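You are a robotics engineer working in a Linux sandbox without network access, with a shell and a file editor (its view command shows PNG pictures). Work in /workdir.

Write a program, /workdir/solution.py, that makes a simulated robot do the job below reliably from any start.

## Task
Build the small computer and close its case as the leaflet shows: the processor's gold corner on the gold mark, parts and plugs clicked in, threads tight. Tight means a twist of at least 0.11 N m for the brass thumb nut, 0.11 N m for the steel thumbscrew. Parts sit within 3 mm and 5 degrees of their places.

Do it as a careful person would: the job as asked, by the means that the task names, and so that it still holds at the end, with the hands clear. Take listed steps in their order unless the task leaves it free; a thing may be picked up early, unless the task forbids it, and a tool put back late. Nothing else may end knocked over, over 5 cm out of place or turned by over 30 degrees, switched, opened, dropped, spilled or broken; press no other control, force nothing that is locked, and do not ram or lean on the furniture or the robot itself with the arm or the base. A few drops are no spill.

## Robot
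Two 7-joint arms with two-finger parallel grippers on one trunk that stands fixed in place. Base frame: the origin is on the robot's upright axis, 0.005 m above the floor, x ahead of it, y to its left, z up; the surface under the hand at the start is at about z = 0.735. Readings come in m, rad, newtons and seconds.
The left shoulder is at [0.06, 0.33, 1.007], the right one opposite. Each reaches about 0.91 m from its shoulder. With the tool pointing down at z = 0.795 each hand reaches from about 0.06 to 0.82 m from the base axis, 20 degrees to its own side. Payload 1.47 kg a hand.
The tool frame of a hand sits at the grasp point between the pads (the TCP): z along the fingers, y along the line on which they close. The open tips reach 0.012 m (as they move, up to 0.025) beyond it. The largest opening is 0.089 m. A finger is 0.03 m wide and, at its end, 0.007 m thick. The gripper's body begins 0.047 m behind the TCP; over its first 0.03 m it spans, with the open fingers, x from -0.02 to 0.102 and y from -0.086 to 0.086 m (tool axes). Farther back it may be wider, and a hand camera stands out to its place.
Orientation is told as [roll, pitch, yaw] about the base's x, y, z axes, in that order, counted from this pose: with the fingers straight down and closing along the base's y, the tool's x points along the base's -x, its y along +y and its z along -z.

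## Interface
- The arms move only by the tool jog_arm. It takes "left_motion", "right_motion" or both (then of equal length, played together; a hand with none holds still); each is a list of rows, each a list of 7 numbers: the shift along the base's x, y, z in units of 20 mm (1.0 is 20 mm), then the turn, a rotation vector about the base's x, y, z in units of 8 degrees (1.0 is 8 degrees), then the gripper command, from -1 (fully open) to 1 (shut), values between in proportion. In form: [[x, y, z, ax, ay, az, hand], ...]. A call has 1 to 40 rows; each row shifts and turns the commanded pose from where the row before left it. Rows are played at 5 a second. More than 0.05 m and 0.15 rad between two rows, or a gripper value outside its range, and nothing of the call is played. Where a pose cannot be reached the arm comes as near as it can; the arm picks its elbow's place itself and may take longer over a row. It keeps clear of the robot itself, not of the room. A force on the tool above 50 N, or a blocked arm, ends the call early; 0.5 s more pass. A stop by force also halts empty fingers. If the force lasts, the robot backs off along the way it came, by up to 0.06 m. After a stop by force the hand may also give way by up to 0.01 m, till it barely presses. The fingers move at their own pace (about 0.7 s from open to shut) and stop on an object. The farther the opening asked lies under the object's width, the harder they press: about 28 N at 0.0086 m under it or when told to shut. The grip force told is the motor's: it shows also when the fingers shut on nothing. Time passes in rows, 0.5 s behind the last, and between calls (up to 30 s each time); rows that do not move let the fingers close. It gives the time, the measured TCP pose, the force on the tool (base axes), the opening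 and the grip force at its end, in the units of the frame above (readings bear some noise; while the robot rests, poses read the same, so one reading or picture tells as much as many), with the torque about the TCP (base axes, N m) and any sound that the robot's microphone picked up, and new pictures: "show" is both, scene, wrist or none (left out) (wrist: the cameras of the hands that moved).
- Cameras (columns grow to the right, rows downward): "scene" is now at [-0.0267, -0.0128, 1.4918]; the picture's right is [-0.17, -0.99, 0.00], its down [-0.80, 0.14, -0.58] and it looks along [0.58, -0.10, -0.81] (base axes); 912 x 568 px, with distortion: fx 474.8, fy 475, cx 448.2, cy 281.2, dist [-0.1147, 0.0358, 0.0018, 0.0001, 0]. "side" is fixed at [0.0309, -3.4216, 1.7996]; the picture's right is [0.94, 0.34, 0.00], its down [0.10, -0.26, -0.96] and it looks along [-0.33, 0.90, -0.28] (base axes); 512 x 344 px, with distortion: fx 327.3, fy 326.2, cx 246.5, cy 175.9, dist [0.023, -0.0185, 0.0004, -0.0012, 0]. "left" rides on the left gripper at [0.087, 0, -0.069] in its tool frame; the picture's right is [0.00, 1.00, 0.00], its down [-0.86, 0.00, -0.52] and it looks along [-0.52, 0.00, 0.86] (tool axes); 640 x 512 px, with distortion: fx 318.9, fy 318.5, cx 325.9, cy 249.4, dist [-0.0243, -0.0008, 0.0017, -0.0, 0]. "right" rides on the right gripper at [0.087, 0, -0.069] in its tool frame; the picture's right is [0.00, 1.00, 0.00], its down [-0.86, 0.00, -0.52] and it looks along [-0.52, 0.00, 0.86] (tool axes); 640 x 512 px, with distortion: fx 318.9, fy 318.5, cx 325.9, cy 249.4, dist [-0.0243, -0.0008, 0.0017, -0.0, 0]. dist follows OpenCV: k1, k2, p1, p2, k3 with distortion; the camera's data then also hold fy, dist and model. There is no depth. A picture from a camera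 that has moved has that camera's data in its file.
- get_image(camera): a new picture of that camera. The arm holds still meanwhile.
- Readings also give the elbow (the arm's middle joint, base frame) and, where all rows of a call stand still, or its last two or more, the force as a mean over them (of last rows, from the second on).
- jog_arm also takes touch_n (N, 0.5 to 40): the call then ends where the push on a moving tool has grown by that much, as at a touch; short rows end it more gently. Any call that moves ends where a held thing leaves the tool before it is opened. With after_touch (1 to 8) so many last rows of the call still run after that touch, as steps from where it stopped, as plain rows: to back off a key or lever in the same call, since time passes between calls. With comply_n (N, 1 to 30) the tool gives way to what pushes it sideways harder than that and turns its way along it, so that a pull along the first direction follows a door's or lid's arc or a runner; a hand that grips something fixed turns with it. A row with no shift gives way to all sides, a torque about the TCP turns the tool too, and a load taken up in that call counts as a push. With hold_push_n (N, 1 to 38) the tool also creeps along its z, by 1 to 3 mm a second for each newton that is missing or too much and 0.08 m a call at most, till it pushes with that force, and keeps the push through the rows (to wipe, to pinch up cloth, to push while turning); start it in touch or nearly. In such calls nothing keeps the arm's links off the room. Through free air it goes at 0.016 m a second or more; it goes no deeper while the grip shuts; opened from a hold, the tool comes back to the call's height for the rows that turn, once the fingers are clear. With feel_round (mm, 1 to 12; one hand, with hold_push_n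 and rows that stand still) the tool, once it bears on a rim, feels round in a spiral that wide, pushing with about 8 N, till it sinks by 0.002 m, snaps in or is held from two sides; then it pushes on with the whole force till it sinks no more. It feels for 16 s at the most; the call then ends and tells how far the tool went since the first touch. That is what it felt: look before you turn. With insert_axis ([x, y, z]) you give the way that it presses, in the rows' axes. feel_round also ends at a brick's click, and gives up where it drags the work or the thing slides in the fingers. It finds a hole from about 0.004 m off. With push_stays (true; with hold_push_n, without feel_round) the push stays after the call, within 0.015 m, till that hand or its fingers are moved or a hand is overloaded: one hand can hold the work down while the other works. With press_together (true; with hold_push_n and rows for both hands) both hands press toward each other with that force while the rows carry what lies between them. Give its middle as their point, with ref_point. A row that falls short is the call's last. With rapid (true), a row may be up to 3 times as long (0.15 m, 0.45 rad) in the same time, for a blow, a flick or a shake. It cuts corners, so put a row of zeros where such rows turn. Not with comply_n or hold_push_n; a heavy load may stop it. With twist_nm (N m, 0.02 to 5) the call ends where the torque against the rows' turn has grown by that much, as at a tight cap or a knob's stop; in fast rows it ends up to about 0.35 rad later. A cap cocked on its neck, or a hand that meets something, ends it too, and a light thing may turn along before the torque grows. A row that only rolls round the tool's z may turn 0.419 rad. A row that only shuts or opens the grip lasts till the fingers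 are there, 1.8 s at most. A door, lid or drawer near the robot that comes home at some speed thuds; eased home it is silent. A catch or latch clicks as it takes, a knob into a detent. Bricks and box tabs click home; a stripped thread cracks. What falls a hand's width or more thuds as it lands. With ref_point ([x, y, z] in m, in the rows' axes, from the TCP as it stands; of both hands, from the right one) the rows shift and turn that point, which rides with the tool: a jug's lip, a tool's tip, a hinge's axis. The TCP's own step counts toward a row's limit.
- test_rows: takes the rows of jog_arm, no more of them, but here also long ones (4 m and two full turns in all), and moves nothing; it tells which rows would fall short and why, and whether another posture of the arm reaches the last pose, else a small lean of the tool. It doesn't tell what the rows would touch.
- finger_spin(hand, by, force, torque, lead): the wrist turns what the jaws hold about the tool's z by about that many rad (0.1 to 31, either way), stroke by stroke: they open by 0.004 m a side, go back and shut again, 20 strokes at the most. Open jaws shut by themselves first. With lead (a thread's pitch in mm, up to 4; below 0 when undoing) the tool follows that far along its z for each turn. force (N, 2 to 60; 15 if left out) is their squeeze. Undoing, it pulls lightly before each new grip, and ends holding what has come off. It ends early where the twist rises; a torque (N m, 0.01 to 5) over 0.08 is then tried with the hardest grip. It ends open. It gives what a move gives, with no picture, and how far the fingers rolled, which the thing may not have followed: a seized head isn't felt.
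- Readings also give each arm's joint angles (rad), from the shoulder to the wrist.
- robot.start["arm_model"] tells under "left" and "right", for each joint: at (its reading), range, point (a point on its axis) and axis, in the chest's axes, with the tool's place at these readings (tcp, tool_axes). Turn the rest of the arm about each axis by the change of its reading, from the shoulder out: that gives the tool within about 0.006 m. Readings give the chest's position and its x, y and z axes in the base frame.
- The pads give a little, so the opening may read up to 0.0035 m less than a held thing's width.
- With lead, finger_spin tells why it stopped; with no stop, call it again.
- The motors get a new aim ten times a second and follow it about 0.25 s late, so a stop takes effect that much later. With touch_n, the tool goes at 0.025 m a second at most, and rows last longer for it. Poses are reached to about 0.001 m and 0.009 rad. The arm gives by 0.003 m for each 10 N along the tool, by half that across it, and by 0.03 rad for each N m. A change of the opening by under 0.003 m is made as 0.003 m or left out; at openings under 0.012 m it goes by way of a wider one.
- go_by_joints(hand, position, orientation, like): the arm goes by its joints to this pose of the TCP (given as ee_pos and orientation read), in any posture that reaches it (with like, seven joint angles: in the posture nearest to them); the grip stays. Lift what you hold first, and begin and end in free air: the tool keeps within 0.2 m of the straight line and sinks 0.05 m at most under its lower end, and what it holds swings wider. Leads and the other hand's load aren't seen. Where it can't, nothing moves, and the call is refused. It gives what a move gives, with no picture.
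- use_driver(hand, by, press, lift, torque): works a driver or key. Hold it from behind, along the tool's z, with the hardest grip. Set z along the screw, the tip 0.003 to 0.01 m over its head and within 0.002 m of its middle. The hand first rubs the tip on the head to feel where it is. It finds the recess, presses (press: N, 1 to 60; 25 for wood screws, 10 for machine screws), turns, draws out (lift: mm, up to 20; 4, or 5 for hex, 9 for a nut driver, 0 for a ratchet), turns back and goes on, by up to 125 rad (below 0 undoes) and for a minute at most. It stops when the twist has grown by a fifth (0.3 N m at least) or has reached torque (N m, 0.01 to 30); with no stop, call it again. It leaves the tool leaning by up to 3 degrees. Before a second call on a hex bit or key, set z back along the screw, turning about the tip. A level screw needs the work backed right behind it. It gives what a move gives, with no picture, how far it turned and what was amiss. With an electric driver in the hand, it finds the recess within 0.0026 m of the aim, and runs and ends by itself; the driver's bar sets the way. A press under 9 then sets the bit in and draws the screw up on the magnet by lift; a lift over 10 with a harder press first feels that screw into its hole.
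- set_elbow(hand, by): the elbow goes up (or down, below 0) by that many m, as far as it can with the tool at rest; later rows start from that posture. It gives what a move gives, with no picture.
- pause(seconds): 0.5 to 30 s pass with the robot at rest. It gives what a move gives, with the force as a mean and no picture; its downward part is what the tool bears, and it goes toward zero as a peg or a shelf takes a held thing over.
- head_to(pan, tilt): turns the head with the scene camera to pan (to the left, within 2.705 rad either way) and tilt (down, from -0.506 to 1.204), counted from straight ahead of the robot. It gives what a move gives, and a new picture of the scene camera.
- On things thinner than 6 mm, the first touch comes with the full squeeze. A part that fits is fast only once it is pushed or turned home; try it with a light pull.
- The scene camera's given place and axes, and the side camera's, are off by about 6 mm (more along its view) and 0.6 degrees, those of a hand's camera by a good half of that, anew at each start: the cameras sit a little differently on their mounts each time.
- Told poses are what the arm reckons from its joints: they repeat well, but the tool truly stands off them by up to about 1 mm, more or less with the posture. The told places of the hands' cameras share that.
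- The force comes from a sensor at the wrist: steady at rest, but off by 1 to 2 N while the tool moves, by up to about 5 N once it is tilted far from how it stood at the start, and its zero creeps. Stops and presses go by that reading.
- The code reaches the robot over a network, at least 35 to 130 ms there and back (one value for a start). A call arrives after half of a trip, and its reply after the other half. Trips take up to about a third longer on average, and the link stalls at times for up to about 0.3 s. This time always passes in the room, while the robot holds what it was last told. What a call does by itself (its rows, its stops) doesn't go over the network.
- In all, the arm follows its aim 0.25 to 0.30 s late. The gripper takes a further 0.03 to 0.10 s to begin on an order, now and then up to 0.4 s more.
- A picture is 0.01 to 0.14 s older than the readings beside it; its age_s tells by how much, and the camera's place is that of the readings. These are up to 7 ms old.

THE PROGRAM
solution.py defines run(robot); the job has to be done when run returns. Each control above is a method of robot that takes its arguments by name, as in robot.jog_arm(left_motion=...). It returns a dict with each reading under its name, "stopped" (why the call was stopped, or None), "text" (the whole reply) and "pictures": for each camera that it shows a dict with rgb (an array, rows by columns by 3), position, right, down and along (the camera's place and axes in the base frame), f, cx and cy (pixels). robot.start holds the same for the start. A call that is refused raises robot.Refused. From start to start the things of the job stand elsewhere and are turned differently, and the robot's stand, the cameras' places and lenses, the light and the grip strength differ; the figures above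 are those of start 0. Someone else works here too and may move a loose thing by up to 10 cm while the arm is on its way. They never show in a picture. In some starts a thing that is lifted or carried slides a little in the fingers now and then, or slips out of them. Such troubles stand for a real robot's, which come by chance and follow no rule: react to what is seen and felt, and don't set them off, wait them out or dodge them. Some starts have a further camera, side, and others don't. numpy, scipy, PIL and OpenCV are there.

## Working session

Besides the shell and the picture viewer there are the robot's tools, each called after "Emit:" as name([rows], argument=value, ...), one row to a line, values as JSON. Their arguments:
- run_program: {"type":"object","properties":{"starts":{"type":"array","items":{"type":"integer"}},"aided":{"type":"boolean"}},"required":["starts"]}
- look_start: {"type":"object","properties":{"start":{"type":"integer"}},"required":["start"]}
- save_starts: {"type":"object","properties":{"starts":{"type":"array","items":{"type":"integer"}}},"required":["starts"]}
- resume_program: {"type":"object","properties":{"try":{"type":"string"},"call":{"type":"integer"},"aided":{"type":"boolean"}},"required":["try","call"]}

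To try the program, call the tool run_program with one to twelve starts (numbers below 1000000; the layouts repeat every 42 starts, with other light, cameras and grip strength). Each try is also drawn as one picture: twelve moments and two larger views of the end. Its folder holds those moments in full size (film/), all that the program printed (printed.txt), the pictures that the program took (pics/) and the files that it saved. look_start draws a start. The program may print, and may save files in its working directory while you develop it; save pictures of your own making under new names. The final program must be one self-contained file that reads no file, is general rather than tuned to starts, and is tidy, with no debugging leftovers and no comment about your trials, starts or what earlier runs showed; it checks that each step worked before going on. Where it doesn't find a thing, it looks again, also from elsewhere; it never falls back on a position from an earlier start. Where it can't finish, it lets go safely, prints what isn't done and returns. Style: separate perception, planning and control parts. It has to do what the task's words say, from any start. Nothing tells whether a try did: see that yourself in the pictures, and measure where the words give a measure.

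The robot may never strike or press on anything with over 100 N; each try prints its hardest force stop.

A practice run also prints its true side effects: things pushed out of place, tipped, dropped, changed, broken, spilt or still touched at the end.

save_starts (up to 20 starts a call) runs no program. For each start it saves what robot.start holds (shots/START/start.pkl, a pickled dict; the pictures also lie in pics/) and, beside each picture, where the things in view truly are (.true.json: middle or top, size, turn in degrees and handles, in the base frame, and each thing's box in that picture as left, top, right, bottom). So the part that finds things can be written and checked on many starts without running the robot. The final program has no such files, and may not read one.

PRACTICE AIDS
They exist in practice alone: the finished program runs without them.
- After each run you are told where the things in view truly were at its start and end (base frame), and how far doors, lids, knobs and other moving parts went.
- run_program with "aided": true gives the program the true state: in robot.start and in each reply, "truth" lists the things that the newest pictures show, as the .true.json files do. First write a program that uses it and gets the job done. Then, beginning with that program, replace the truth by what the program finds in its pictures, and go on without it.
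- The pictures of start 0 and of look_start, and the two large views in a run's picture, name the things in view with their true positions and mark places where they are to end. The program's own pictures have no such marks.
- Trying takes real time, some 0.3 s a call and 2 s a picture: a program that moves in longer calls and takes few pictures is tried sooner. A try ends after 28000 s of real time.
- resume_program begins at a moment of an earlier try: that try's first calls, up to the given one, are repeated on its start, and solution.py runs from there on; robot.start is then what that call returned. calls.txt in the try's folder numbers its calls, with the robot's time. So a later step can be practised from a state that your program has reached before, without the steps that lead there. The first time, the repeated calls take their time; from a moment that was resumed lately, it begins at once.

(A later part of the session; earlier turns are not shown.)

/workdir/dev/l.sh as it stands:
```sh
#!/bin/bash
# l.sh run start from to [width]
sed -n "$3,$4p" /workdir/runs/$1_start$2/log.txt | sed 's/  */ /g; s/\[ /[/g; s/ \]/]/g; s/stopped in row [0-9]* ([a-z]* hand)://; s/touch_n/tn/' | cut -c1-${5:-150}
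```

```bash
cd /workdir && dev/l.sh 033 131 1400 1700 170
```

```text
 #1079 t=1883.0 L go_ p [558.1 388.2 898.2] err [0.2 -0.1 -0.7] F [0.9 1. 0.9] w 25.0 q [-0.1 0.18 -0.02 2.03 0.01 0.94 -1.87]
 follow disk holder near 0.62 far 0.63 c 0.62 n 542 moved [-0.65 0.16 0. 0. -0. 0.46]
 follow front disk near 0.70 far 0.70 c 0.89 n 103 moved [0.08 -0.06 -0. 0. 0.01 -0.05]
 #1081 t=1884.2 L jog p [557.5 388.3 879.6] err [0.1 -0.4 0.7] F [1.2 0.8 0.8] w 25.0 
 #1082 t=1886.8 L jog {'tn': 6} p [557.5 388.5 843.6] err [0.1 -0.2 -0.3] F [0.7 0.8 1.] w 25.0 
 #1083 t=1888.1 L jog p [557.5 388.6 843.7] err [0.1 -0.1 -0.2] F [0.7 0.9 1.2] w 7.0 
 #1084 t=1890.1 L jog {'tn': 14} p [557.4 388.7 873.8] err [0. 0. -0.1] F [1. 0.9 0.5] w 6.7 
 seat cost 0.23 open 19.7 [512.3 -149.4 850.5 -180. -0.1 -98.]
 #1085 t=1891.0 L jog p [556.4 388.7 893.4] err [-1. 0. -0.5] F [0.9 1. 0.1] w 6.7 
 #1086 t=1893.2 L go_ p [492.9 186.5 975.1] err [-0.1 0.9 -0.8] F [0.8 0.7 0.5] w 6.7 q [0.13 -0.05 0.19 2.07 0.01 1.12 -1.41]
 #1087 t=1895.4 L go_ p [512.8 -149. 963.9] err [0.5 0.4 -0.8] F [0.9 0.9 0.5] w 6.7 q [0.76 0.72 0.09 1.02 -0.06 1.4 -0.87]
 #1088 t=1899.8 L jog {'tn': 8} p [513. -149.1 894.4] err [0.7 0.3 -0.3] F [1. 0.9 0.6] w 6.7 
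 #1089 t=1902.6 R go_ p [569.6 -559.5 1203.] err [-0.1 -0.4 -0.4] F [0. 0.4 0.3] w 0.0 q [-0.49 -0.31 0.03 2.19 -1.14 0.2 -0.61]
 #1090 t=1905.0 R go_ p [365.2 -315.1 1018.5] err [-0.5 0.1 -0.2] F [1.2 0.3 -0.2] w 0.0 q [-0.8 -0.24 0.12 2.44 -2.24 -1.19 -0.96]
 #1091 t=1906.3 R go_ p [406.5 -256.9 948.1] err [-0.1 0.1 -0.3] F [1.2 0.1 -0.1] w 0.0 q [-0.68 -0.09 0.23 2.53 -2.03 -0.92 -1.08]
 watch 
 anchor 0.59 870 [-0. 0.09 -0.06 -0.04 -0.01 0.03] 0.59 663 [0.68 -0.51 -0.43 -0.1 0.15 -0.11]
 follow front disk near 0.39 far 0.44 c 0.72 n 403 moved [-0.17 0.64 -5.38 -0. 0.52 -0.82]
 over seat [-0.47 -0.45 49.85 -0.48 0.24 0.63]
 #1094 t=1908.8 L jog p [512.7 -149.7 883.2] err [-0.3 0.1 -0.2] F [-0.1 0.8 0.6] w 6.7 
 #1095 t=1912.2 L jog {'tn': 3} p [512.7 -149.5 866.6] err [-0.3 0.3 24.3] F [0.9 0.8 1.6] w 7.0  TOUCH 
 down? [0.11 -0.18 21.44 -0.25 -0.27 0.16]
 #1096 t=1913.6 L jog p [512.9 -149.6 866.5] err [0.6 -1.6 5.1] F [-0.4 0.5 6.9] w 7.0 
 pressed 7 [-0.3 -0.3 6.3] [-0.06 0.15 0.08] sank 0.1 over floor 23.3 False
 #1097 t=1915.0 L jog p [513. -149.8 866.4] err [2. -2.6 10.] F [-0.6 1.8 12.9] w 7.0 
 pressed 12 [-0.5 1. 12.3] [0.02 0.17 0.07] sank 0.1 over floor 23.2 False
 #1098 t=1916.5 L jog p [512.5 -149.9 866.3] err [2.5 -4.2 14.4] F [-0.2 0.7 16.6] w 7.0 
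 pressed 17 [-0.1 -0.1 16.] [-0.13 0.16 0.12] sank 0.1 over floor 23.1 False
 #1099 t=1917.9 L jog p [512.8 -149.6 866.1] err [4. -5. 19.5] F [0.2 1.2 22.] w 7.0 
 pressed 22 [0.3 0.4 21.4] [-0.06 0.14 0.06] sank 0.2 over floor 22.9 False
 #1100 t=1919.5 L jog p [512.6 -150. 866.5] err [-0.2 -0.4 0.4] F [0.7 1.1 1.5] w 6.7 
 #1101 t=1925.5 L jog p [512.7 -150.8 866.4] err [0.3 -1.7 3.] F [0.1 1.2 4.7] w 7.0 
 wiggled 0.6 [-0.67 -0.48 21.25 0.33 0.29 0.17] [-0.17 0.18 0.08]
 #1102 t=1926.8 L jog p [512.7 -150.9 866.5] err [-0. -0.1 0.1] F [1. 0.6 1.2] w 7.0 
 #1103 t=1928.2 L jog p [513. -151.1 866.5] err [0.7 -1.8 5.5] F [-0.1 1. 8.6] w 7.0 
 pressed 7 [0. 0.2 8.] [-0.21 0.15 0.08] sank 0.0 over floor 23.3 False
 #1104 t=1929.4 L jog p [512.9 -151.2 866.3] err [1.3 -2.8 8.9] F [-0.8 1.9 12.2] w 7.0 
 pressed 12 [-0.7 1.1 11.6] [-0.15 0.18 0.07] sank 0.2 over floor 23.1 False
 #1105 t=1930.8 L jog p [512.7 -150.9 866.2] err [2.3 -4.1 14.] F [-0.3 1.1 17.5] w 7.0 
 pressed 17 [-0.2 0.3 16.9] [-0.25 0.18 0.17] sank 0.1 over floor 23.0 False
 #1106 t=1932.3 L jog p [512.7 -150.4 865.2] err [3.2 -4.7 17.6] F [0.3 1.4 21.8] w 7.0 {'heard': 'snap'}
 pressed 22 [0.4 0.6 21.2] [-0.28 0.21 0.08] sank 1.0 over floor 22.0 True
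 #1107 t=1933.9 L jog p [512.8 -150.5 865.2] err [0.1 -0.1 -0.] F [0.1 1.7 1.4] w 7.0 
 FELT front disk [-1.77 0.43 20.08 0.68 0.98 0.06]
 #1108 t=1934.9 L jog p [512.7 -150.5 865.2] err [-0. -0.1 -0.] F [1. 0.9 1.2] w 19.2 
 #1109 t=1936.8 L jog p [513. -150.8 905.4] err [0.3 -0.4 0.2] F [1. 0.7 0.9] w 19.2 
 anchor 0.62 1095 [-0.19 0.19 -0.08 0.01 0.03 0.02] 0.59 653 [0.41 -0.21 -0.49 -0.13 0.12 -0.06]
 follow front disk near 0.56 far 0.48 c 0.87 n 229 moved [-0.6 -0.35 0.64 0.13 -0.1 0.19]
 RESULT front disk [-0.48 -0.3 0.64 0.14 -0.08 0.19]
 #1112 t=1938.8 R go_ p [365. -315.7 1018.4] err [0.2 -0.2 -0.2] F [1.3 0. -0.3] w 0.0 q [-0.78 -0.24 0.1 2.44 -2.24 -1.19 -0.95]
 #1113 t=1941.2 R go_ p [568. -559.9 1202.6] err [0.2 0.2 -0.4] F [0.2 0.5 0.3] w 0.0 q [-0.5 -0.32 0.03 2.2 -1.11 0.19 -0.62]
 #1114 t=1943.7 R go_ p [399.8 -429.7 1129.6] err [-0.2 0.3 -0.4] F [0.8 0.4 -0.1] w 0.0 q [-0.25 -0.4 -0.03 1.96 -0.01 1.57 -0.27]
PART hood cpu 204
 draw case
 #1115 t=1959.7 R jog p [399.9 -429.8 1129.7] err [-0.1 0.2 -0.3] F [0.8 0.2 0.] w 14.1 
 #1116 t=1962.7 L go_ p [401. 339.7 1130.] err [1. -0.3 0.] F [0.8 0.9 0.8] w 19.2 q [-0. -0.44 -0.02 2. -0.01 1.58 -0.02]
 #1117 t=1964.5 R go_ p [505.8 -49.2 884.7] err [-0.5 0.7 0.1] F [0.6 0.4 0.2] w 14.1 q [0.43 0.28 0.14 1.93 -0.05 0.93 -0.83]
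 #1118 t=1965.4 R go_ p [506.7 -50.1 844.9] err [0.4 -0.3 0.3] F [0.6 0.4 0.3] w 14.1 q [0.43 0.34 0.14 1.98 -0.06 0.83 -0.82]
 #1119 t=1966.4 R jog p [506.4 -49.9 814.1] err [0.1 -0.1 -0.5] F [0.5 0.3 0.1] w 14.1 
 anchor 0.60 695 [0.45 -0.74 0.59 -0.25 0.06 0.03]
 #1121 t=1969.3 R jog {'tn': 6} p [506.2 -49.4 779.8] err [-0.1 0.4 0.2] F [0.5 0.3 0.2] w 14.1 
 #1122 t=1970.3 R jog p [506.3 -49.4 779.9] err [-0. 0.4 0.3] F [0.6 0.4 0.4] w 1.9 
 #1123 t=1973.1 R jog p [479. -48.1 779.7] err [9.2 -3.2 0.1] F [17. -1.1 -1.3] w 1.9 
 #1124 t=1974.6 R jog p [479.1 -48.1 779.7] err [0.1 -0. 0.] F [2.9 -0.8 0.] w 1.9 
 #1125 t=1975.6 R jog p [477.8 -47.2 779.9] err [-1.2 0.9 0.2] F [0.6 0.2 0.] w 14.1 
 #1126 t=1976.8 R jog p [476.7 -47.7 834.3] err [-1.2 0.8 -0.4] F [0.5 0.3 -0.1] w 14.1 
 #1127 t=1977.7 R jog p [477.6 -48.2 845.4] err [-0.3 0.4 0.7] F [0.4 0.3 0.1] w 14.1 
 #1128 t=1982.5 R go_ p [497.7 44.7 894.1] err [0.1 0.3 0.5] F [0. 0.1 0.4] w 14.1 q [0.92 0.48 0.07 1.74 -0.9 1.19 2.8]
 #1130 t=1986.9 R go_ p [529.5 -114.8 940.1] err [0. 0.3 0.1] F [1.1 0.2 -0.1] w 14.1 q [-0.72 -0.17 1.16 2.4 1.09 0.34 -0.23]
 #1132 t=1989.2 R go_ p [590.8 -16.6 936.4] err [0.6 -0.2 0.1] F [0.4 0.4 0.1] w 14.1 q [0.55 0.44 0.02 1.58 -0.12 1.02 0.76]
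 #1134 t=1992.2 R go_ p [596.1 -23.9 935.8] err [0.4 -0.2 -0.5] F [0.6 0.3 -0.1] w 14.1 q [0.47 0.46 0.01 1.54 0.12 1.06 -1.01]
 #1136 t=1994.9 R go_ p [545.6 -94.3 911.7] err [-0. -0.8 0.4] F [1. 0.2 -0.2] w 14.1 q [0.1 0.11 0.27 2.22 0.79 0.54 -2.56]
 follow case near 0.52 far 0.52 c 0.57 n 8798 moved [0.41 -4.78 0. 0. 0. -0.94]
 pick right 20 cost 14.44 width 18.0 open 35.9 [819.1 -71.7 765.7 180. -24.2 -9.2]
 #1138 t=2026.0 R jog p [545.8 -93.9 911.8] err [0.2 -0.4 0.5] F [1. 0.3 -0.1] w 0.0 
 #1139 t=2029.9 R go_ p [588.4 -280.5 1088.8] err [0.4 0.6 0.3] F [0.5 0.4 0.1] w 0.0 q [0.12 -0.13 -0.01 1.98 -0.06 0.9 0.14]
 #1141 t=2032.6 R go_ p [722.5 -133.3 1088.9] err [-0.5 -0.7 0.4] F [0.5 0.2 0.] w 0.0 q [0.36 0.47 -0.05 1.2 -0.12 1.09 0.35]
 #1143 t=2034.3 R go_ p [633.4 19.8 1063.4] err [-0.2 -0.6 0.6] F [0.7 -0.1 0.] w 0.0 q [0.78 0.29 -0.17 1.63 -0.5 0.73 0.93]
 #1145 t=2036.6 R go_ p [606.4 128.1 1088.4] err [-0.6 -0.3 -0.1] F [0.9 0.3 0.] w 0.0 q [0.68 0.56 0. 1.06 0.08 1.12 -0.22]
 #1147 t=2038.7 R jog p [606.5 127.8 1088.4] err [-0.5 -0.6 -0.1] F [0.9 0.1 0.] w 35.8 
 #1148 t=2041.4 R go_ p [796.4 -67.5 836.6] err [-0.4 0.7 0.8] F [0.4 0.3 -0.1] w 35.8 q [0.4 1.05 -0.02 0.94 -0.27 0.81 0.71]
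 #1149 t=2043.2 R jog p [796.3 -67.4 816.4] err [-0.5 0.7 0.6] F [0.6 0.3 0.] w 35.8 
 follow left thumbscrew near 0.47 far 0.47 c 0.85 n 132 moved [1.03 -0.97 -0.05 0. 0. 1.3]
 #1151 t=2044.2 R jog p [806.1 -69.7 800.8] err [0.2 1.1 3.3] F [0.6 0.5 1.] w 35.8 
 #1152 t=2046.8 R jog {'tn': 6} p [820.4 -72.5 765.7] err [0.3 0.3 0.1] F [0.4 0.2 0.3] w 35.8 
 #1153 t=2047.8 R jog p [820.6 -72.4 766.2] err [0.5 0.4 0.6] F [0.5 0.4 0.6] w 17.9 
 #1154 t=2049.8 R jog {'tn': 14} p [820.4 -72.7 796.4] err [0.3 0.1 0.8] F [0.5 0.1 -0.4] w 17.9 
 #1155 t=2051.8 R go_ p [798.2 -85.3 895.7] err [0.3 -0. -0.1] F [0.9 0.3 0.] w 17.9 q [0.11 0.9 0.27 1.11 0.09 0.72 0.43]
 #1156 t=2053.2 R go_ p [728.7 -68.3 1009.9] err [0. -0.3 -0.2] F [1.3 0.3 -0.6] w 17.9 q [-0.17 0.55 0.57 1.54 0.42 0.59 0.21]
 #1157 t=2054.5 R go_ p [626.1 -56.5 1038.] err [-0.3 -0.1 0.5] F [1.6 0.2 -0.2] w 17.9 q [-0.43 0.18 0.85 1.97 0.78 0.47 -0.03]
 #1158 t=2055.8 R go_ p [529. -115.1 940.1] err [-0.5 -0.2 -0.1] F [1.6 0. -0.1] w 17.9 q [-0.65 -0.15 1.1 2.41 1.06 0.32 -0.21]
 #1159 t=2057.1 R go_ p [590.6 10.3 1059.3] err [1. 0.2 1.1] F [1.7 0.1 -0.5] w 17.9 q [-0.35 0.16 0.87 1.94 0.88 0.53 -0.39]
 #1160 t=2058.6 R go_ p [649.5 71.6 1070.8] err [-0.1 -0.2 0.1] F [1.4 0.4 -0.5] w 17.9 q [-0.04 0.51 0.64 1.49 0.64 0.71 -0.54]
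 #1161 t=2059.9 R go_ p [678.6 133.5 985.1] err [0.2 0.6 0.8] F [1.6 0.3 -0.3] w 17.9 q [0.29 0.85 0.4 1.03 0.41 0.89 -0.69]
 #1162 t=2061.3 R go_ p [644. 202.9 871.5] err [1.1 -0.6 0.3] F [0.8 0.1 -0.6] w 17.9 q [0.61 1.2 0.17 0.58 0.16 1.07 -0.84]
 #1163 t=2062.3 R go_ p [644.1 203.9 793.9] err [1.2 0.3 2.7] F [1.1 0.5 0.1] w 17.9 q [0.61 1.27 0.18 0.67 0.16 0.92 -0.87]
 #1164 t=2063.5 R jog {'tn': 8} p [642.8 203.7 781.3] err [-0. 0.1 0.1] F [1.1 0.3 -0.2] w 17.9 
 set aside [642.8 203.7 781.3 180. -24.2 81.9]
 #1165 t=2066.6 R jog {'tn': 2.5} p [643.1 203.6 766.1] err [0.3 -0. 234.9] F [1.1 0.2 0.4] w 17.9  TOUCH 
 #1166 t=2067.6 R jog p [643.1 203.5 765.9] err [0. -0.1 -0.2] F [1.2 0.3 -0.1] w 32.3 
 #1167 t=2070.6 R jog {'tn': 7} p [639.6 181.4 816.3] err [-0.3 0.2 0.] F [1.2 0.4 -0.2] w 32.3 
 #1168 t=2072.2 R jog p [639.5 180.9 845.] err [-0.4 -0.3 -1.3] F [1. 0.2 -0.1] w 32.3 
 #1169 t=2073.5 R jog p [639.6 180.9 845.3] err [-0.3 -0.3 -1.] F [1. 0.3 -0.1] w 0.0 
 #1170 t=2075.9 R go_ p [740.2 -61.7 1163.7] err [-0.2 -1.2 0.5] F [1.3 0.2 0.] w 0.0 q [0.66 0.33 -0.21 1.58 1.44 0.02 -1.85]
 #1171 t=2078.1 R go_ p [406.2 -366.2 984.3] err [-0.9 -0.4 -1.] F [0.4 0.4 0.1] w 0.0 q [0.9 -0.42 -0.75 2.26 2.67 -0.83 -2.75]
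 #1173 t=2080.2 R go_ p [407.3 -227.9 985.5] err [0.3 -0.8 0.2] F [0.6 0.4 0.1] w 0.0 q [1.01 -0.23 -0.48 2.19 2.73 -0.83 -2.39]
 #1175 t=2082.9 R go_ p [595.9 -271.9 1114.8] err [-0.2 -1.2 -0.7] F [0.9 0.4 0.1] w 0.0 q [0.48 -0.28 -0.18 2.33 1.38 -0.11 -1.17]
 #1176 t=2086.0 R go_ p [511. -296.3 985.2] err [-0.1 0.2 -0.1] F [0.6 0.4 0.1] w 0.0 q [-0.1 -0.34 0.18 2.47 0.05 0.6 0.05]
 spots [([500, -297], 0.25), ([605, -223], 0.17), ([330, -391], 0.12), ([318, -474], 0.12), ([324, -433], 0.11), ([334, -358], 0.1), ([363, -153], 0.1), ([360, -174], 0.1
 swept [([493, -295], 0.19), ([306, -461], 0.12), ([310, -424], 0.11), ([332, -336], 0.11)]
search right thumbscrew (0.45 s0.39 c0.86 p0.00 n165 [495. -296. 745.]) (0.14 s0.26 c0.24 p0.00 n143 [307. -461. 745.])
 swept [([320, -379], 0.15), ([332, -326], 0.14), ([311, -462], 0.13), ([315, -426], 0.13)]
search right thumbscrew (0.28 s0.26 c0.79 p0.00 n109 [333. -327. 743.]) (0.16 s0.30 c0.23 p0.00 n94 [310. -464. 743.]) (0.14 s0.29 c0.40 p0.00 n54 [320. -380. 743.])
 swept [([500, -297], 0.08), ([310, -461], 0.08), ([323, -370], 0.07), ([314, -423], 0.07)]
search right thumbscrew (0.28 s0.25 c0.83 p0.00 n147 [501. -297. 747.]) (0.09 s0.16 c0.23 p0.00 n136 [309. -462. 747.]) (0.08 s0.14 c0.81 p0.00 n42 [322. -370. 747.])
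 settle right thumbscrew 0.39 0.41 [-0. 0.02 0.07 -0.06 -0. 0.] [-1.04 0.05 -0.13 -0.3 1.4 0.]
 pick right 0 cost 1.25 width 17.4 open 35.3 [723.4 -428.1 888.7 -180. -0. 16.2]
 #1178 t=2112.9 R jog p [511. -296.3 985.2] err [-0.1 0.2 -0.1] F [0.6 0.3 0.2] w 34.9 
 #1179 t=2115.4 R go_ p [723.9 -427.6 943.5] err [0.6 0.5 -0.2] F [0.7 0.3 0.2] w 34.9 q [-0.01 0.8 -0.26 0.96 0.19 1.4 -0.51]
 follow hood near 0.60 far 0.60 c 0.72 n 745 moved [0.93 -0.04 0.36 -0.06 0.05 -0.06]
 #1181 t=2116.8 R jog p [724.5 -427.9 924.5] err [0.1 0.1 0.4] F [0.5 0.3 -0.1] w 34.9 
 #1182 t=2119.5 R jog {'tn': 6} p [724.4 -427.8 889.1] err [0. 0.2 0.] F [0.6 0.5 0.2] w 34.9 
 #1183 t=2120.5 R jog p [724.4 -427.7 888.9] err [0. 0.3 -0.2] F [0.2 0.7 1.] w 17.6 
 #1184 t=2121.7 R jog {'tn': 14} p [724.5 -427.7 899.] err [0.1 0.3 -0.1] F [0.4 0.4 -4.2] w 17.6 
 seat cost 0.17 open 35.3 [586.6 -38.4 894. 180. 0.1 81.1]
 #1185 t=2130.5 R jog p [570.4 -159.7 1029.1] err [-16.2 -121.3 9.1] F [0.4 0.4 -4.5] w 17.6 
 #1186 t=2133.2 R jog p [585.5 -37.1 1019.6] err [-1.1 1.3 -0.4] F [0.6 0.5 -4.5] w 17.6 
 #1187 t=2134.9 L jog p [399.8 340. 1130.] err [-0.2 -0. 0.] F [1.5 0.9 0.8] w 0.0 
 #1188 t=2139.4 L go_ p [388. 80.1 1116.5] err [-0.6 -0.3 0.2] F [1.5 1. 0.6] w 0.0 q [0.85 -0.68 -0.13 2.44 -0.28 0.79 -2.8]
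 watch 
 anchor 0.00 0 [0. 0. 0. 0. 0. 0.] 0.60 438 [0.15 1.13 -0.94 -0.05 0.07 0.06]
 follow hood near 0.55 far 0.50 c 0.78 n 2436 moved [0.16 0.69 -0.74 0.03 0.17 0.11]
 over seat [-0.44 0.88 126.23 0.01 -0.08 0.07]
 #1191 t=2142.1 R jog p [585. -36.5 1012.6] err [-1. 1.7 -0.7] F [0.5 0.4 -4.6] w 17.6 
 #1192 t=2150.7 R jog {'tn': 3} p [585.1 -37.5 917.] err [-0.9 0.7 26.] F [0.5 0.4 -4.3] w 17.6 
 #1193 t=2153.6 R jog {'tn': 3} p [586. -37.7 894.9] err [-0. 0.5 3.9] F [2.9 0.2 -4.7] w 17.6  TOUCH 
 down? [-0.17 0.79 1.61 0.12 0.03 0.01]
 FELT hood [-0.17 0.79 1.61 0.12 0.03 0.01]
 #1194 t=2154.7 R jog p [584.8 -36.8 895.3] err [-1.2 0.9 0.4] F [0.5 0.4 0.1] w 29.1 
 #1195 t=2156.5 R jog p [584.7 -37.1 935.2] err [-1.3 0.6 0.3] F [0.5 0.3 0.1] w 29.1 
 anchor 0.00 0 [0. 0. 0. 0. 0. 0.] 0.00 0 [0. 0. 0. 0. 0. 0.]
 follow hood near 0.61 far 0.66 c 0.79 n 2425 moved [-0.16 1.43 0.7 -0.27 -0.13 -0.15]
 RESULT hood [-0.15 1.06 0.71 -0.25 -0.17 -0.15]
 #1198 t=2161.6 L go_ p [399.6 339.7 1130.5] err [-0.4 -0.3 0.5] F [1.6 1.1 0.8] w 0.0 q [-0.08 -0.44 0.04 2. 0.02 1.59 -0.05]
PART left thumbscrew cpu 303
 #1199 t=2162.4 R jog p [584.5 -37.1 945.1] err [-1.5 0.6 0.2] F [0.4 0.5 -0.3] w 29.1 
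 #1200 t=2164.4 R go_ p [400.1 -430.3 1130.] err [0.1 -0.3 0.] F [0.6 0.4 0.] w 29.1 q [-0.22 -0.39 -0.05 1.96 -0.02 1.58 -0.26]
 #1201 t=2166.3 L go_ p [555.3 135.1 984.7] err [-0.4 -0.5 -0.6] F [1.3 0.8 0.9] w 0.0 q [0.3 -0.04 0.11 2.16 -0.26 0.66 0.6]
 #1203 t=2167.9 L go_ p [555.5 274.4 985.2] err [-0.2 0.1 -0.1] F [1.6 0.5 1.2] w 0.0 q [0.1 -0.17 0.03 2.31 -0.08 0.6 0.18]
 #1205 t=2169.3 L go_ p [660.1 204.3 984.9] err [0.3 -0.6 -0.4] F [2. 1.1 1.3] w 0.0 q [0.28 0.21 -0.06 1.87 -0.11 0.68 0.3]
 spots [([643, 200], 0.53), ([404, 143], 0.18), ([401, 116], 0.17), ([377, -52], 0.17), ([363, -153], 0.16), ([368, -115], 0.15), ([588, 417], 0.13), ([388, 24], 0.11), (
 swept [([643, 205], 0.3), ([354, -149], 0.16), ([378, 20], 0.15), ([367, -66], 0.15)]
search left thumbscrew (0.52 s0.44 c0.88 p0.00 n162 [644. 206. 745.])
 swept [([643, 205], 0.2), ([367, -41], 0.16), ([378, 35], 0.15), ([352, -143], 0.15)]
search left thumbscrew (0.43 s0.37 c0.87 p0.00 n216 [644. 206. 743.]) (0.27 s0.41 c0.80 p0.00 n47 [378. 36. 743.]) (0.15 s0.22 c0.72 p0.00 n52 [368. -42. 743.])
 settle left thumbscrew 0.45 0.56 [0. -0.03 -0.03 0.03 -0. -0.] [2.48 -0.14 0.53 0.11 1.06 0.]
 pick left 16 cost 5.11 width 3.5 open 21.4 [646.5 224.3 763.3 -180. -1.1 81.3]
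 #1207 t=2182.3 L go_ p [499.3 -143.2 1088.5] err [-0.2 -0.9 0.] F [1.8 1. 0.7] w 0.0 q [0.91 0.4 0.03 1.27 -0.35 1.25 1.01]
 #1209 t=2183.7 L go_ p [634. 6.1 1089.6] err [-0.5 -0.1 1.1] F [1.9 1.1 0.9] w 0.0 q [0.61 0.37 -0.03 1.33 -0.23 1.11 0.64]
 #1211 t=2185.8 L go_ p [634.5 157.7 1088.5] err [0. -1.5 0.] F [1.4 0.8 0.9] w 0.0 q [0.42 0.12 -0.09 1.69 -0.14 0.96 0.39]
 #1213 t=2187.4 L go_ p [499.3 306.7 1088.8] err [-0.2 -1. 0.3] F [1.6 1. 0.8] w 0.0 q [0.03 -0.44 0.02 2.26 -0.01 0.92 0.06]
 #1215 t=2189.3 L jog p [499.2 307.4 1088.9] err [-0.3 -0.3 0.4] F [1.6 0.9 0.7] w 20.8 
 #1216 t=2191.9 L go_ p [646.7 223.5 818.3] err [0.3 0.2 -0.] F [1.5 1.1 0.9] w 20.8 q [0.29 0.59 -0.12 1.67 0.06 0.88 1.57]
 follow left thumbscrew near 0.56 far 0.56 c 0.59 n 124 moved [-0.46 -1.96 0.13 0.01 -0. -0.62]
 #1218 t=2193.0 L jog p [645.9 222.2 798.5] err [-0.3 0.5 0.] F [1.5 1. 0.8] w 20.8 
 #1219 t=2195.7 L jog {'tn': 6} p [646. 222.3 762.9] err [-0.3 -0. -0.6] F [1.4 0.9 1.] w 20.8 
 #1220 t=2196.7 L jog p [646. 222.3 762.9] err [-0.3 -0. -0.6] F [1.5 1.1 0.9] w 3.5 
 #1221 t=2198.7 L jog {'tn': 14} p [646.5 222.6 793.6] err [0.2 0.3 0.1] F [1.5 1. 0.7] w 3.5 
 follow left thumbscrew near 0.00 far 0.00 c 0.00 n 0 moved [0. 0. 0. 0. 0. 0.]
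 hand over 7 cost 5.10 + 0.85 [572.4 191.2 901.1 -127.1 44. 132.5] [588.9 144.3 924.6 -127.1 -44. 47.5]
 #1223 t=2201.8 L go_ p [615.3 258.1 892.] err [0.4 -0.8 0.3] F [1.9 0.3 0.9] w 3.5 q [-0.02 0.63 -0.04 1.4 0.44 1.47 1.53]
 #1224 t=2203.1 L go_ p [572.4 191.3 900.5] err [0. 0.1 -0.6] F [1.6 1.2 0.] w 3.5 q [-0.23 0.65 0.14 1.61 0.87 1.57 1.5]
 #1225 t=2204.1 R jog p [400.4 -429.2 1130.4] err [0.4 0.8 0.4] F [0.5 0.2 0.] w 36.5 
 #1226 t=2207.1 R go_ p [622.5 50.8 971.9] err [-0. -0.2 0.5] F [1.4 0.6 -0.4] w 36.5 q [0.15 0.8 0.21 1.2 1. 1.38 -1.25]
 #1227 t=2208.3 R jog p [598.9 114.4 939.4] err [-0.7 -0.3 0.4] F [1.7 0.4 -0.4] w 36.5 
 follow left thumbscrew near 0.55 far 0.66 c 0.66 n 96 moved [0.48 1.53 -1.37 -0.24 -3.27 2.5]
 follow left thumbscrew near 0.78 far 0.78 c 0.87 n 54 moved [0.02 -0.06 -0.08 -0.01 -0.02 0.]
 #1230 t=2209.7 R jog p [600.2 118.5 943.1] err [-0. -0.8 -0.3] F [1.3 0.4 -0.5] w 36.5 
 #1231 t=2212.3 R jog {'tn': 6} p [589.1 147.6 926.3] err [-0.6 -0.3 0.2] F [1.6 0.4 -0.5] w 36.5 
 #1232 t=2214.3 R jog p [589.4 147.3 926.6] err [-0.3 -0.6 0.5] F [1.8 -0.9 -0.4] w 17.9 
 #1233 t=2215.3 L jog p [572.5 190.6 901.5] err [0.1 -0.6 0.4] F [1.6 1.1 0.6] w 16.0 
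 #1234 t=2216.8 L jog p [605.1 285.1 948.5] err [-0.7 0.6 -0.4] F [1.6 0.7 0.6] w 16.0 
 seat cost 1.25 open 35.9 [706.3 17.6 892.1 180. -25.9 51.1]
 #1235 t=2219.8 L go_ p [399.9 340.2 1129.7] err [-0.1 0.2 -0.3] F [1.4 1. 1.] w 16.0 q [-0.02 -0.44 -0.01 2. -0.01 1.59 -0.02]
 #1236 t=2221.8 R go_ p [634.3 68.5 967.] err [-0.4 0.1 0.6] F [1.1 0.4 -0.4] w 17.9 q [0.12 0.78 0.53 1.15 0.22 1.12 -0.63]
 #1237 t=2223.3 R go_ p [706.1 17.8 929.] err [-0.3 0.2 0.6] F [0.6 0.1 -0.3] w 17.9 q [-0.03 0.8 0.71 1.34 -0.42 0.75 -0.23]
 #1238 t=2224.9 R jog {'tn': 8} p [706.2 17.9 908.5] err [-0.1 0.3 0.1] F [0.9 0. -0.2] w 17.9 
 #1239 t=2226.0 L jog p [400.2 340.1 1130.] err [0.2 0.1 0.] F [1.5 0.8 1.] w 0.0 
 #1240 t=2228.3 L go_ p [708.7 125.5 935.3] err [0.1 -0.5 0.3] F [1.7 0.9 0.8] w 0.0 q [-0.08 0.81 0.15 1.22 0.95 1.32 -0.55]
 watch 
 anchor 0.96 1379 [-0.96 0.44 0.6 -0.18 0.01 -0.01] 0.72 952 [0.8 1.16 1.86 0.09 -0.47 0.05]
 follow left thumbscrew near 0.57 far 0.57 c 0.49 n 246 moved [-1.01 0.06 1.2 0.21 3.11 0.1]
 over seat [0.96 -1.02 14.87 0.41 -3.2 -0.12]
 #1243 t=2230.3 R jog {'tn': 9} p [707.4 19.3 910.7] err [0.4 0.3 0.4] F [1. 0. -0.1] w 17.9 
 anchor 0.95 1427 [-0.83 0.15 0.51 -0.16 -0.01 -0.03] 0.72 941 [-0.3 0.39 0.85 0.02 -0.32 -0.03]
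 follow left thumbscrew near 0.58 far 0.59 c 0.44 n 238 moved [0.04 -0.05 0.16 0.32 0.05 0.14]
 over seat [0.51 0.09 16.59 0.4 -0.02 -0.23]
 #1246 t=2232.6 R jog p [706.1 19.8 905.3] err [-0.6 0.6 0.9] F [0.8 0. -0.3] w 17.9 
 #1247 t=2234.6 R jog {'tn': 3} p [707.3 18.4 898.4] err [0.6 -0.8 8.2] F [1.4 -1.5 -2.6] w 17.9  TOUCH 
 down? [-0.34 -1.22 4.29 -0.34 0.09 -0.19]
 #1248 t=2240.7 R jog p [705.6 20.8 901.1] err [-0.4 2.1 6.3] F [1.7 0.3 3.] w 17.9 
 wiggled 0.6 [0.8 2.12 7.02 0.29 -0.36 0.36] [0.03 0.05 0.06]
 #1249 t=2242.0 R jog p [705.1 20.6 901.8] err [-0.5 -0.2 0.7] F [3.6 -0.7 -1.5] w 17.9 
 #1250 t=2248.0 R jog p [704.7 20.1 900.9] err [-1.3 1.4 2.7] F [1.5 -0.5 2.5] w 17.9 
 wiggled 1.2 [-0.57 2.45 6.8 0.4 -0.02 0.17] [0.01 0.09 0.08]
 #1251 t=2249.2 R jog p [704.7 20.3 900.9] err [-0. 0.2 0.] F [4.2 -1.1 -1.1] w 17.9 
 FELT left thumbscrew [-0.46 2.41 6.79 0.19 0.04 0.08]
 #1252 t=2251.6 L go_ p [399.6 340.5 1130.3] err [-0.4 0.5 0.3] F [1.9 0.7 0.7] w 0.0 q [-0.03 -0.44 0. 2. 0. 1.58 -0.04]
 #1253 t=2255.6 R jog p [702.7 26.1 901.7] err [-1.1 0.9 3.9] F [0.1 -1. 3.9] w 17.9 
 #1254 t=2256.8 R jog p [702.3 26.5 901.8] err [-0.4 0.4 0.1] F [3.3 -0.9 -0.6] w 17.9 
 #1255 t=2258.6 R jog {'tn': 4} p [701.7 27.5 911.2] err [-1. 1.5 1.5] F [0.3 0. 0.1] w 17.9 
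FAILED <run_path>.Failed: the left thumbscrew did not take its thread
PART left thumbscrew cpu 318
 #1256 t=2259.9 R jog {'tn': 14} p [701.8 27.6 920.9] err [-0.9 1.5 1.2] F [0.2 0.1 0.] w 17.9 
 seat cost 1.27 open 35.9 [708.5 18.3 894.1 179.4 -22.7 81.3]
 #1257 t=2270.9 R jog p [689.2 19.6 929.6] err [-0.4 0.8 -0.1] F [0.2 0.1 0.3] w 17.9 
 #1258 t=2273.3 R go_ p [694.3 18.3 950.] err [-0.4 -0.7 -1.] F [0.4 -0.1 -0.1] w 17.9 q [0.43 0.91 0.18 0.79 -0.16 1.3 0.19]
 #1259 t=2276.2 R go_ p [708.7 18.8 930.1] err [0.2 0.5 -0.3] F [0.9 0. -0.4] w 17.9 q [0.19 0.89 0.4 0.98 0.02 1.08 -1.]
 #1260 t=2277.8 R jog {'tn': 8} p [708.7 18.6 909.9] err [0.2 0.3 -0.5] F [1. 0. -0.2] w 17.9 
 #1261 t=2280.4 L go_ p [656.8 146.1 955.6] err [0.2 -0.2 -0.1] F [1.9 0.9 0.9] w 0.0 q [0.26 0.3 -0.19 1.96 1.46 0.86 -0.64]
 watch 
 anchor 0.92 1327 [-0.51 -0.34 0.68 -0.25 -0.04 -0.02] 0.89 1683 [-0.53 0.49 0.54 0.13 -0.06 0.02]
 follow left thumbscrew near 0.49 far 0.51 c 0.65 n 231 moved [-0.56 0.1 -0.53 -0.25 6.26 -0.11]
 over seat [2.58 -0.8 16.06 0.07 -6.62 -0.04]
 #1264 t=2282.6 R jog {'tn': 9} p [708.6 21.3 910.] err [0.1 0.7 -0.6] F [0.8 0. -0.3] w 17.9 
 anchor 0.92 1282 [0.3 -0.21 0.8 -0.21 -0.07 -0.05] 0.89 1689 [-0.44 0.69 0.56 0.15 -0.05 0.]
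 follow left thumbscrew near 0.49 far 0.55 c 0.56 n 228 moved [-1.05 0.68 -1.66 0.67 7.61 0.15]
 over seat [2.98 0.36 16.67 0.9 -7.49 0.1]
 #1267 t=2285.3 R jog {'tn': 9} p [705.9 23.1 908.7] err [-2.3 -0.9 -0.9] F [0.6 0. -0.2] w 17.9 
 anchor 0.90 1207 [-0.03 0.26 1.29 -0.15 -0.09 -0.07] 0.89 1682 [-0.5 0.59 0.57 0.15 -0.05 0.]
 follow left thumbscrew near 0.54 far 0.54 c 0.52 n 227 moved [0.46 -0.29 -0.27 0.12 0.24 0.05]
 over seat [-1.16 1.86 15.13 -0.2 -0.16 -0.26]
 #1270 t=2287.9 R jog p [706.3 22.8 902.8] err [-2. -1. -0.4] F [0.6 0.1 -0.2] w 17.9 
 #1271 t=2289.7 R jog {'tn': 3} p [708.7 23.3 898.6] err [0.4 -0.5 8.4] F [4.3 1.8 -0.8] w 17.6  TOUCH 
 down? [-0.25 -0.67 5.73 -0.25 -0.28 -0.26]
 #1272 t=2290.5 R jog p [708.6 23.3 898.6] err [0.9 -0.2 3.6] F [6.9 3. -1.7] w 17.6 {'right hand out of reach, approached as far as the arm can': 'row 1 (row 1: the arm 
 wiggled 0.6 [-0.26 -0.57 5.73 -0.25 -0.28 -0.26] [0.04 -0.04 0.05]
 #1273 t=2291.7 R jog p [708.6 23.3 898.6] err [0. 0. 0.] F [6.9 2.8 -1.7] w 17.6 
 #1274 t=2294.6 R jog p [708.5 23.5 898.5] err [0.8 0. 3.5] F [9.5 5.2 1.5] w 17.6 {'right hand out of reach, approached as far as the arm can': 'row 10 (row 10: the arm 
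 wiggled 1.2 [-0.23 -0.62 5.64 -0.48 -0.05 0.33] [0.07 -0.07 0.07]
 #1275 t=2296.0 R jog p [708.5 23.5 898.5] err [0. 0. 0.] F [8.9 4.9 1.6] w 17.6 
 FELT left thumbscrew [-0.15 -0.62 5.63 -0.48 -0.17 0.33]
 #1276 t=2298.6 L go_ p [400. 340.4 1129.7] err [-0. 0.4 -0.3] F [1.7 0.6 1.1] w 0.0 q [-0.11 -0.44 0.06 2. 0.02 1.59 -0.05]
 #1277 t=2302.5 R jog p [710.8 21.1 898.8] err [0.8 -1.2 3.3] F [7.5 1.2 5.] w 17.6 
 #1278 t=2303.7 R jog p [710.8 20.7 898.7] err [0. -0.4 -0.1] F [8.5 3.7 1.8] w 17.6 
 #1279 t=2305.1 R jog {'tn': 4} p [710.8 20.7 898.7] err [0. -0.4 -8.1] F [2.7 1.1 1.5] w 17.6  TOUCH 
 #1280 t=2306.1 R jog p [710.8 20.9 898.7] err [0. -0.2 -0.1] F [9. 3.6 -1.2] w 17.6 
 started [-0.83 -1.08 5.81 0.88 -1.39 -91.52]
 centre by [-3.58 -1.05 8.61 -0.33 -8.9 0.03]
 #1281 t=2307.6 R jog p [710.8 20.9 898.6] err [-0. -0.2 -0.2] F [0.6 0.2 0.] w 26.2 
 #1282 t=2308.4 R jog p [710.8 21. 898.8] err [2. -1.4 9.2] F [0.6 0.1 0.1] w 26.2 {'right hand out of reach, approached as far as the arm can': 'row 1 (row 1: the arm is
FAILED <run_path>.Failed: the right hand was stopped on its way
PART left thumbscrew cpu 330
 #1283 t=2309.4 R jog p [710.8 20.9 898.7] err [-0. -0.1 -0.1] F [0.6 0.1 0.] w 17.6 
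 #1284 t=2310.6 R jog {'tn': 14} p [710.9 21. 898.8] err [0.1 0. -10.] F [4.7 2.1 -12.5] w 17.6 
 follow left thumbscrew near 0.39 far 0.43 c 0.58 n 136 moved [-1.68 0.05 2.94 -0.97 -0.52 -0.15]
 hand over 16 cost 7.85 + 0.86 [571.8 137.8 926.5 156.4 34.7 -127.7] [577. 193.2 908.7 175.7 40.9 83.6]
 #1286 t=2322.3 R jog p [697.8 12.2 920.6] err [0.1 -1.8 -18.2] F [6.6 2.6 -17.5] w 17.6 
REFUSED right go_by_joints [0.6 0.98 -0.2 0.73 0.07 1.33 0.67] {'hand': array('right', dtype='<U5'), 'position': array([0.64, 0.09, 0.96]), 'orientation': array([-0.22, -
 #1287 t=2324.2 R go_ p [673.1 53.6 937.3] err [1.6 -0.7 0.9] F [1. 0.1 3.9] w 0.0 stopped (right hand): the held thing left the tool q [0.59 0.88 -0.16 0.88 0.27 1.24 1.
FAILED Refused: it found no way there; nothing moved

The above exception was the direct cause of the following exception:

<run_path>.Refusal: the robot refused a move: it found no way there; nothing moved

During handling of the above exception, another exception occurred:

<run_path>.Failed: it slipped out of the fingers
PART left thumbscrew cpu 341
 #1288 t=2326.7 R go_ p [399.3 -429.9 1130.1] err [-0.7 0.1 0.1] F [0.7 0.2 -0.1] w 0.0 q [-0.21 -0.4 -0.06 1.96 -0.02 1.57 -0.26]
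 #1289 t=2328.7 L go_ p [499.1 -143.4 1088.] err [-0.2 -0.2 -1.2] F [1.4 0.7 0.4] w 0.0 q [0.9 0.41 0.04 1.26 -0.36 1.26 1.01]
 #1291 t=2330.2 L go_ p [633.9 6. 1089.3] err [-0.1 1. 0.2] F [1.6 0.7 0.9] w 0.0 q [0.59 0.38 -0.02 1.32 -0.23 1.12 0.65]
 #1293 t=2332.4 L go_ p [634.6 155.6 1089.2] err [0.2 -1.2 0.] F [1.7 0.8 0.8] w 0.0 q [0.41 0.12 -0.07 1.68 -0.15 0.97 0.39]
 #1295 t=2334.1 L go_ p [499.6 305.5 1088.8] err [-0.1 -1. -0.6] F [1.8 0.8 1.] w 0.0 q [0.03 -0.44 0.02 2.26 -0.01 0.92 0.07]
 trace [([447, 69], 0.77), ([804, -32], 0.76), ([669, 138], 0.74)]
 #1297 t=2339.8 L go_ p [366.9 12.5 935.4] err [0.3 0.7 0.1] F [1.7 0.7 0.9] w 0.0 q [0.8 -0.2 0.11 2.44 -0.46 0.71 1.24]
 #1299 t=2341.6 L go_ p [366.8 130.9 934.7] err [0.2 0.3 -0.6] F [1.9 0.7 1.1] w 0.0 q [1.34 -0.64 -0.62 2.69 -0.88 0.87 1.31]
 #1301 t=2344.0 L go_ p [455.3 72.2 935.8] err [-0.3 1. 0.5] F [1.6 0.6 0.9] w 0.0 q [0.8 -0.14 -0.15 2.4 -0.47 0.61 1.]
 #1303 t=2346.1 L go_ p [400. 340.6 1129.5] err [0. 0.6 -0.5] F [1.8 0.6 0.7] w 0.0 q [-0. -0.44 -0.02 2. -0.01 1.58 -0.02]
 #1304 t=2348.0 R go_ p [723.9 -90.2 935.4] err [0.3 0. 0.1] F [0.9 -0.1 0.5] w 0.0 q [0.39 0.58 -0.01 1.46 -0.21 0.74 0.51]
 #1306 t=2349.4 R go_ p [723.4 28.9 934.6] err [-0.2 0.4 -0.7] F [0.6 0.4 0.4] w 0.0 q [0.56 0.82 -0.02 1.07 -0.24 0.92 0.66]
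 #1308 t=2351.0 R go_ p [762.3 -30.6 914.5] err [-0.6 0.2 -0.3] F [0.6 0. 0.] w 0.0 q [0.47 0.72 -0.04 1.4 -0.57 0.47 0.89]
 #1310 t=2354.0 R go_ p [400.8 -430.2 1129.4] err [0.8 -0.2 -0.6] F [0.6 0. 0.1] w 0.0 q [-0.21 -0.39 -0.06 1.96 -0.02 1.57 -0.26]
 #1311 t=2356.0 L go_ p [588.4 80.6 935.6] err [-0.2 -0.2 0.3] F [1.8 0.2 1.2] w 0.0 q [0.53 0.2 -0.05 2.02 -0.31 0.59 0.72]
 #1313 t=2358.0 L go_ p [589.4 198.5 935.5] err [0.8 -1.1 0.2] F [1.4 0.6 0.9] w 0.0 q [0.37 0.06 -0.11 2.21 -0.2 0.49 0.42]
 #1315 t=2360.4 L go_ p [677.8 140. 935.3] err [0.2 -0.2 0.] F [1.5 0.7 0.9] w 0.0 q [0.35 0.37 -0.03 1.78 -0.2 0.61 0.47]
 at home left thumbscrew s0.04 c0.54 p0.69 n304 [-1.94 3.37 2.61 -0.86 -0.71 0.]
 swept [([429, 62], 0.19), ([431, 67], 0.14), ([677, 144], 0.1), ([432, 78], 0.09)]
search left thumbscrew (0.29 s0.20 c0.63 p0.83 n244 [432. 70. 743.]) (0.26 s0.16 c0.71 p0.80 n181 [431. 62. 745.])
 swept [([419, 72], 0.13), ([427, 74], 0.12), ([419, 71], 0.12), ([423, 64], 0.11)]
search left thumbscrew (0.38 s0.26 c0.61 p0.82 n230 [428. 74. 745.]) (0.19 s0.19 c0.71 p0.86 n267 [418. 70. 758.]) (0.17 s0.19 c0.63 p0.86 n145 [423. 66. 753.])
 settle left thumbscrew 0.26 0.22 [0.05 -0.02 0.07 0.03 -0.01 -0.02] [-1.2 0.93 2.06 -12.97 1.49 -3.67]
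 #1317 t=2366.1 L go_ p [588.3 79.7 936.4] err [-0. 0. 0.] F [1.5 0.9 1.1] w 0.0 q [0.51 0.2 -0.03 2.02 -0.33 0.6 0.73]
 #1318 t=2367.8 L go_ p [349.2 22.8 894.9] err [-0.6 -0.1 -0.4] F [1.7 0.7 0.8] w 0.0 q [0.72 -0.19 0.2 2.55 -0.53 0.59 1.33]
 #1320 t=2370.5 L go_ p [433.6 -48. 985.9] err [0.1 0.4 0.2] F [1.5 0.5 0.8] w 0.0 q [1.09 -0.12 -0.17 2.46 0.94 -0.03 -0.15]
 #1321 t=2373.0 L go_ p [350.2 125.6 895.7] err [0.4 -0. 0.4] F [1.6 0.6 1.2] w 0.0 q [1.26 -0.04 -0.32 2.35 2.57 -0.66 -1.78]
 #1323 t=2374.8 L go_ p [426.9 74.4 895.4] err [0. 0.2 0.1] F [1.6 0.7 0.9] w 0.0 q [0.61 0.25 0.26 1.99 2.57 -0.72 -1.89]
 swept [([430, 68], 0.16), ([416, 73], 0.12), ([431, 65], 0.1), ([677, 144], 0.1)]
search left thumbscrew (0.35 s0.24 c0.62 p0.86 n315 [418. 74. 745.]) (0.26 s0.23 c0.43 p0.81 n380 [431. 68. 743.]) (0.16 s0.14 c0.44 p0.74 n182 [680. 143. 745.])
 swept [([430, 67], 0.15), ([430, 78], 0.13), ([421, 61], 0.11), ([420, 71], 0.1)]
```

```bash
cd /workdir && ls runs/033_start131 | head -30; ls runs/033_start131/film; ls runs | grep 033 | head -30; sed -n '1630p;1634p;1650p' runs/033_start131/log.txt | cut -c1-700
```

```text
cal.pkl
calls.txt
f_069_processor.pkl
f_069_processor_holder.pkl
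f_080_processor.pkl
f_090_processor.pkl
f_1003_rear-disk.pkl
f_1019_rear-disk.pkl
f_1033_middle-disk.pkl
f_1033_middle-disk_holder.pkl
f_1047_middle-disk.pkl
f_105_cooler.pkl
f_1064_middle-disk.pkl
f_1080_front-disk.pkl
f_1080_front-disk_holder.pkl
f_1093_front-disk.pkl
f_1111_front-disk.pkl
f_1137_hood_holder.pkl
f_1150_hood.pkl
f_117_cooler.pkl
f_1180_hood.pkl
f_1190_hood.pkl
f_1197_hood.pkl
f_1217_left-thumbscrew.pkl
f_1222_left-thumbscrew.pkl
f_1229_left-thumbscrew.pkl
f_123_cooler.pkl
f_1242_left-thumbscrew.pkl
f_1245_left-thumbscrew.pkl
f_1263_left-thumbscrew.pkl
00_0s.png
01_92s.png
02_188s.png
03_367s.png
04_571s.png
05_964s.png
06_1187s.png
07_1623s.png
08_2026s.png
09_2767s.png
10_3232s.png
11_3736s.png
033_start112
033_start113
033_start114
033_start115
033_start126
033_start127
033_start128
033_start129
033_start130
033_start131
033_start132
033_start133
    follow left thumbscrew near 0.54 far 0.54 c 0.52 n 227 moved [ 0.46 -0.29 -0.27  0.12  0.24  0.05]
  down? [-0.25 -0.67  5.73 -0.25 -0.28 -0.26]
      #1282 t=2308.4 R jog  p [710.8  21.  898.8] err [ 2.  -1.4  9.2] F [0.6 0.1 0.1] w 26.2  {'right hand out of reach, approached as far as the arm can': 'row 1 (row 1: the arm is stretched; short by 0.006 m and 0.087 rad)'}
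```

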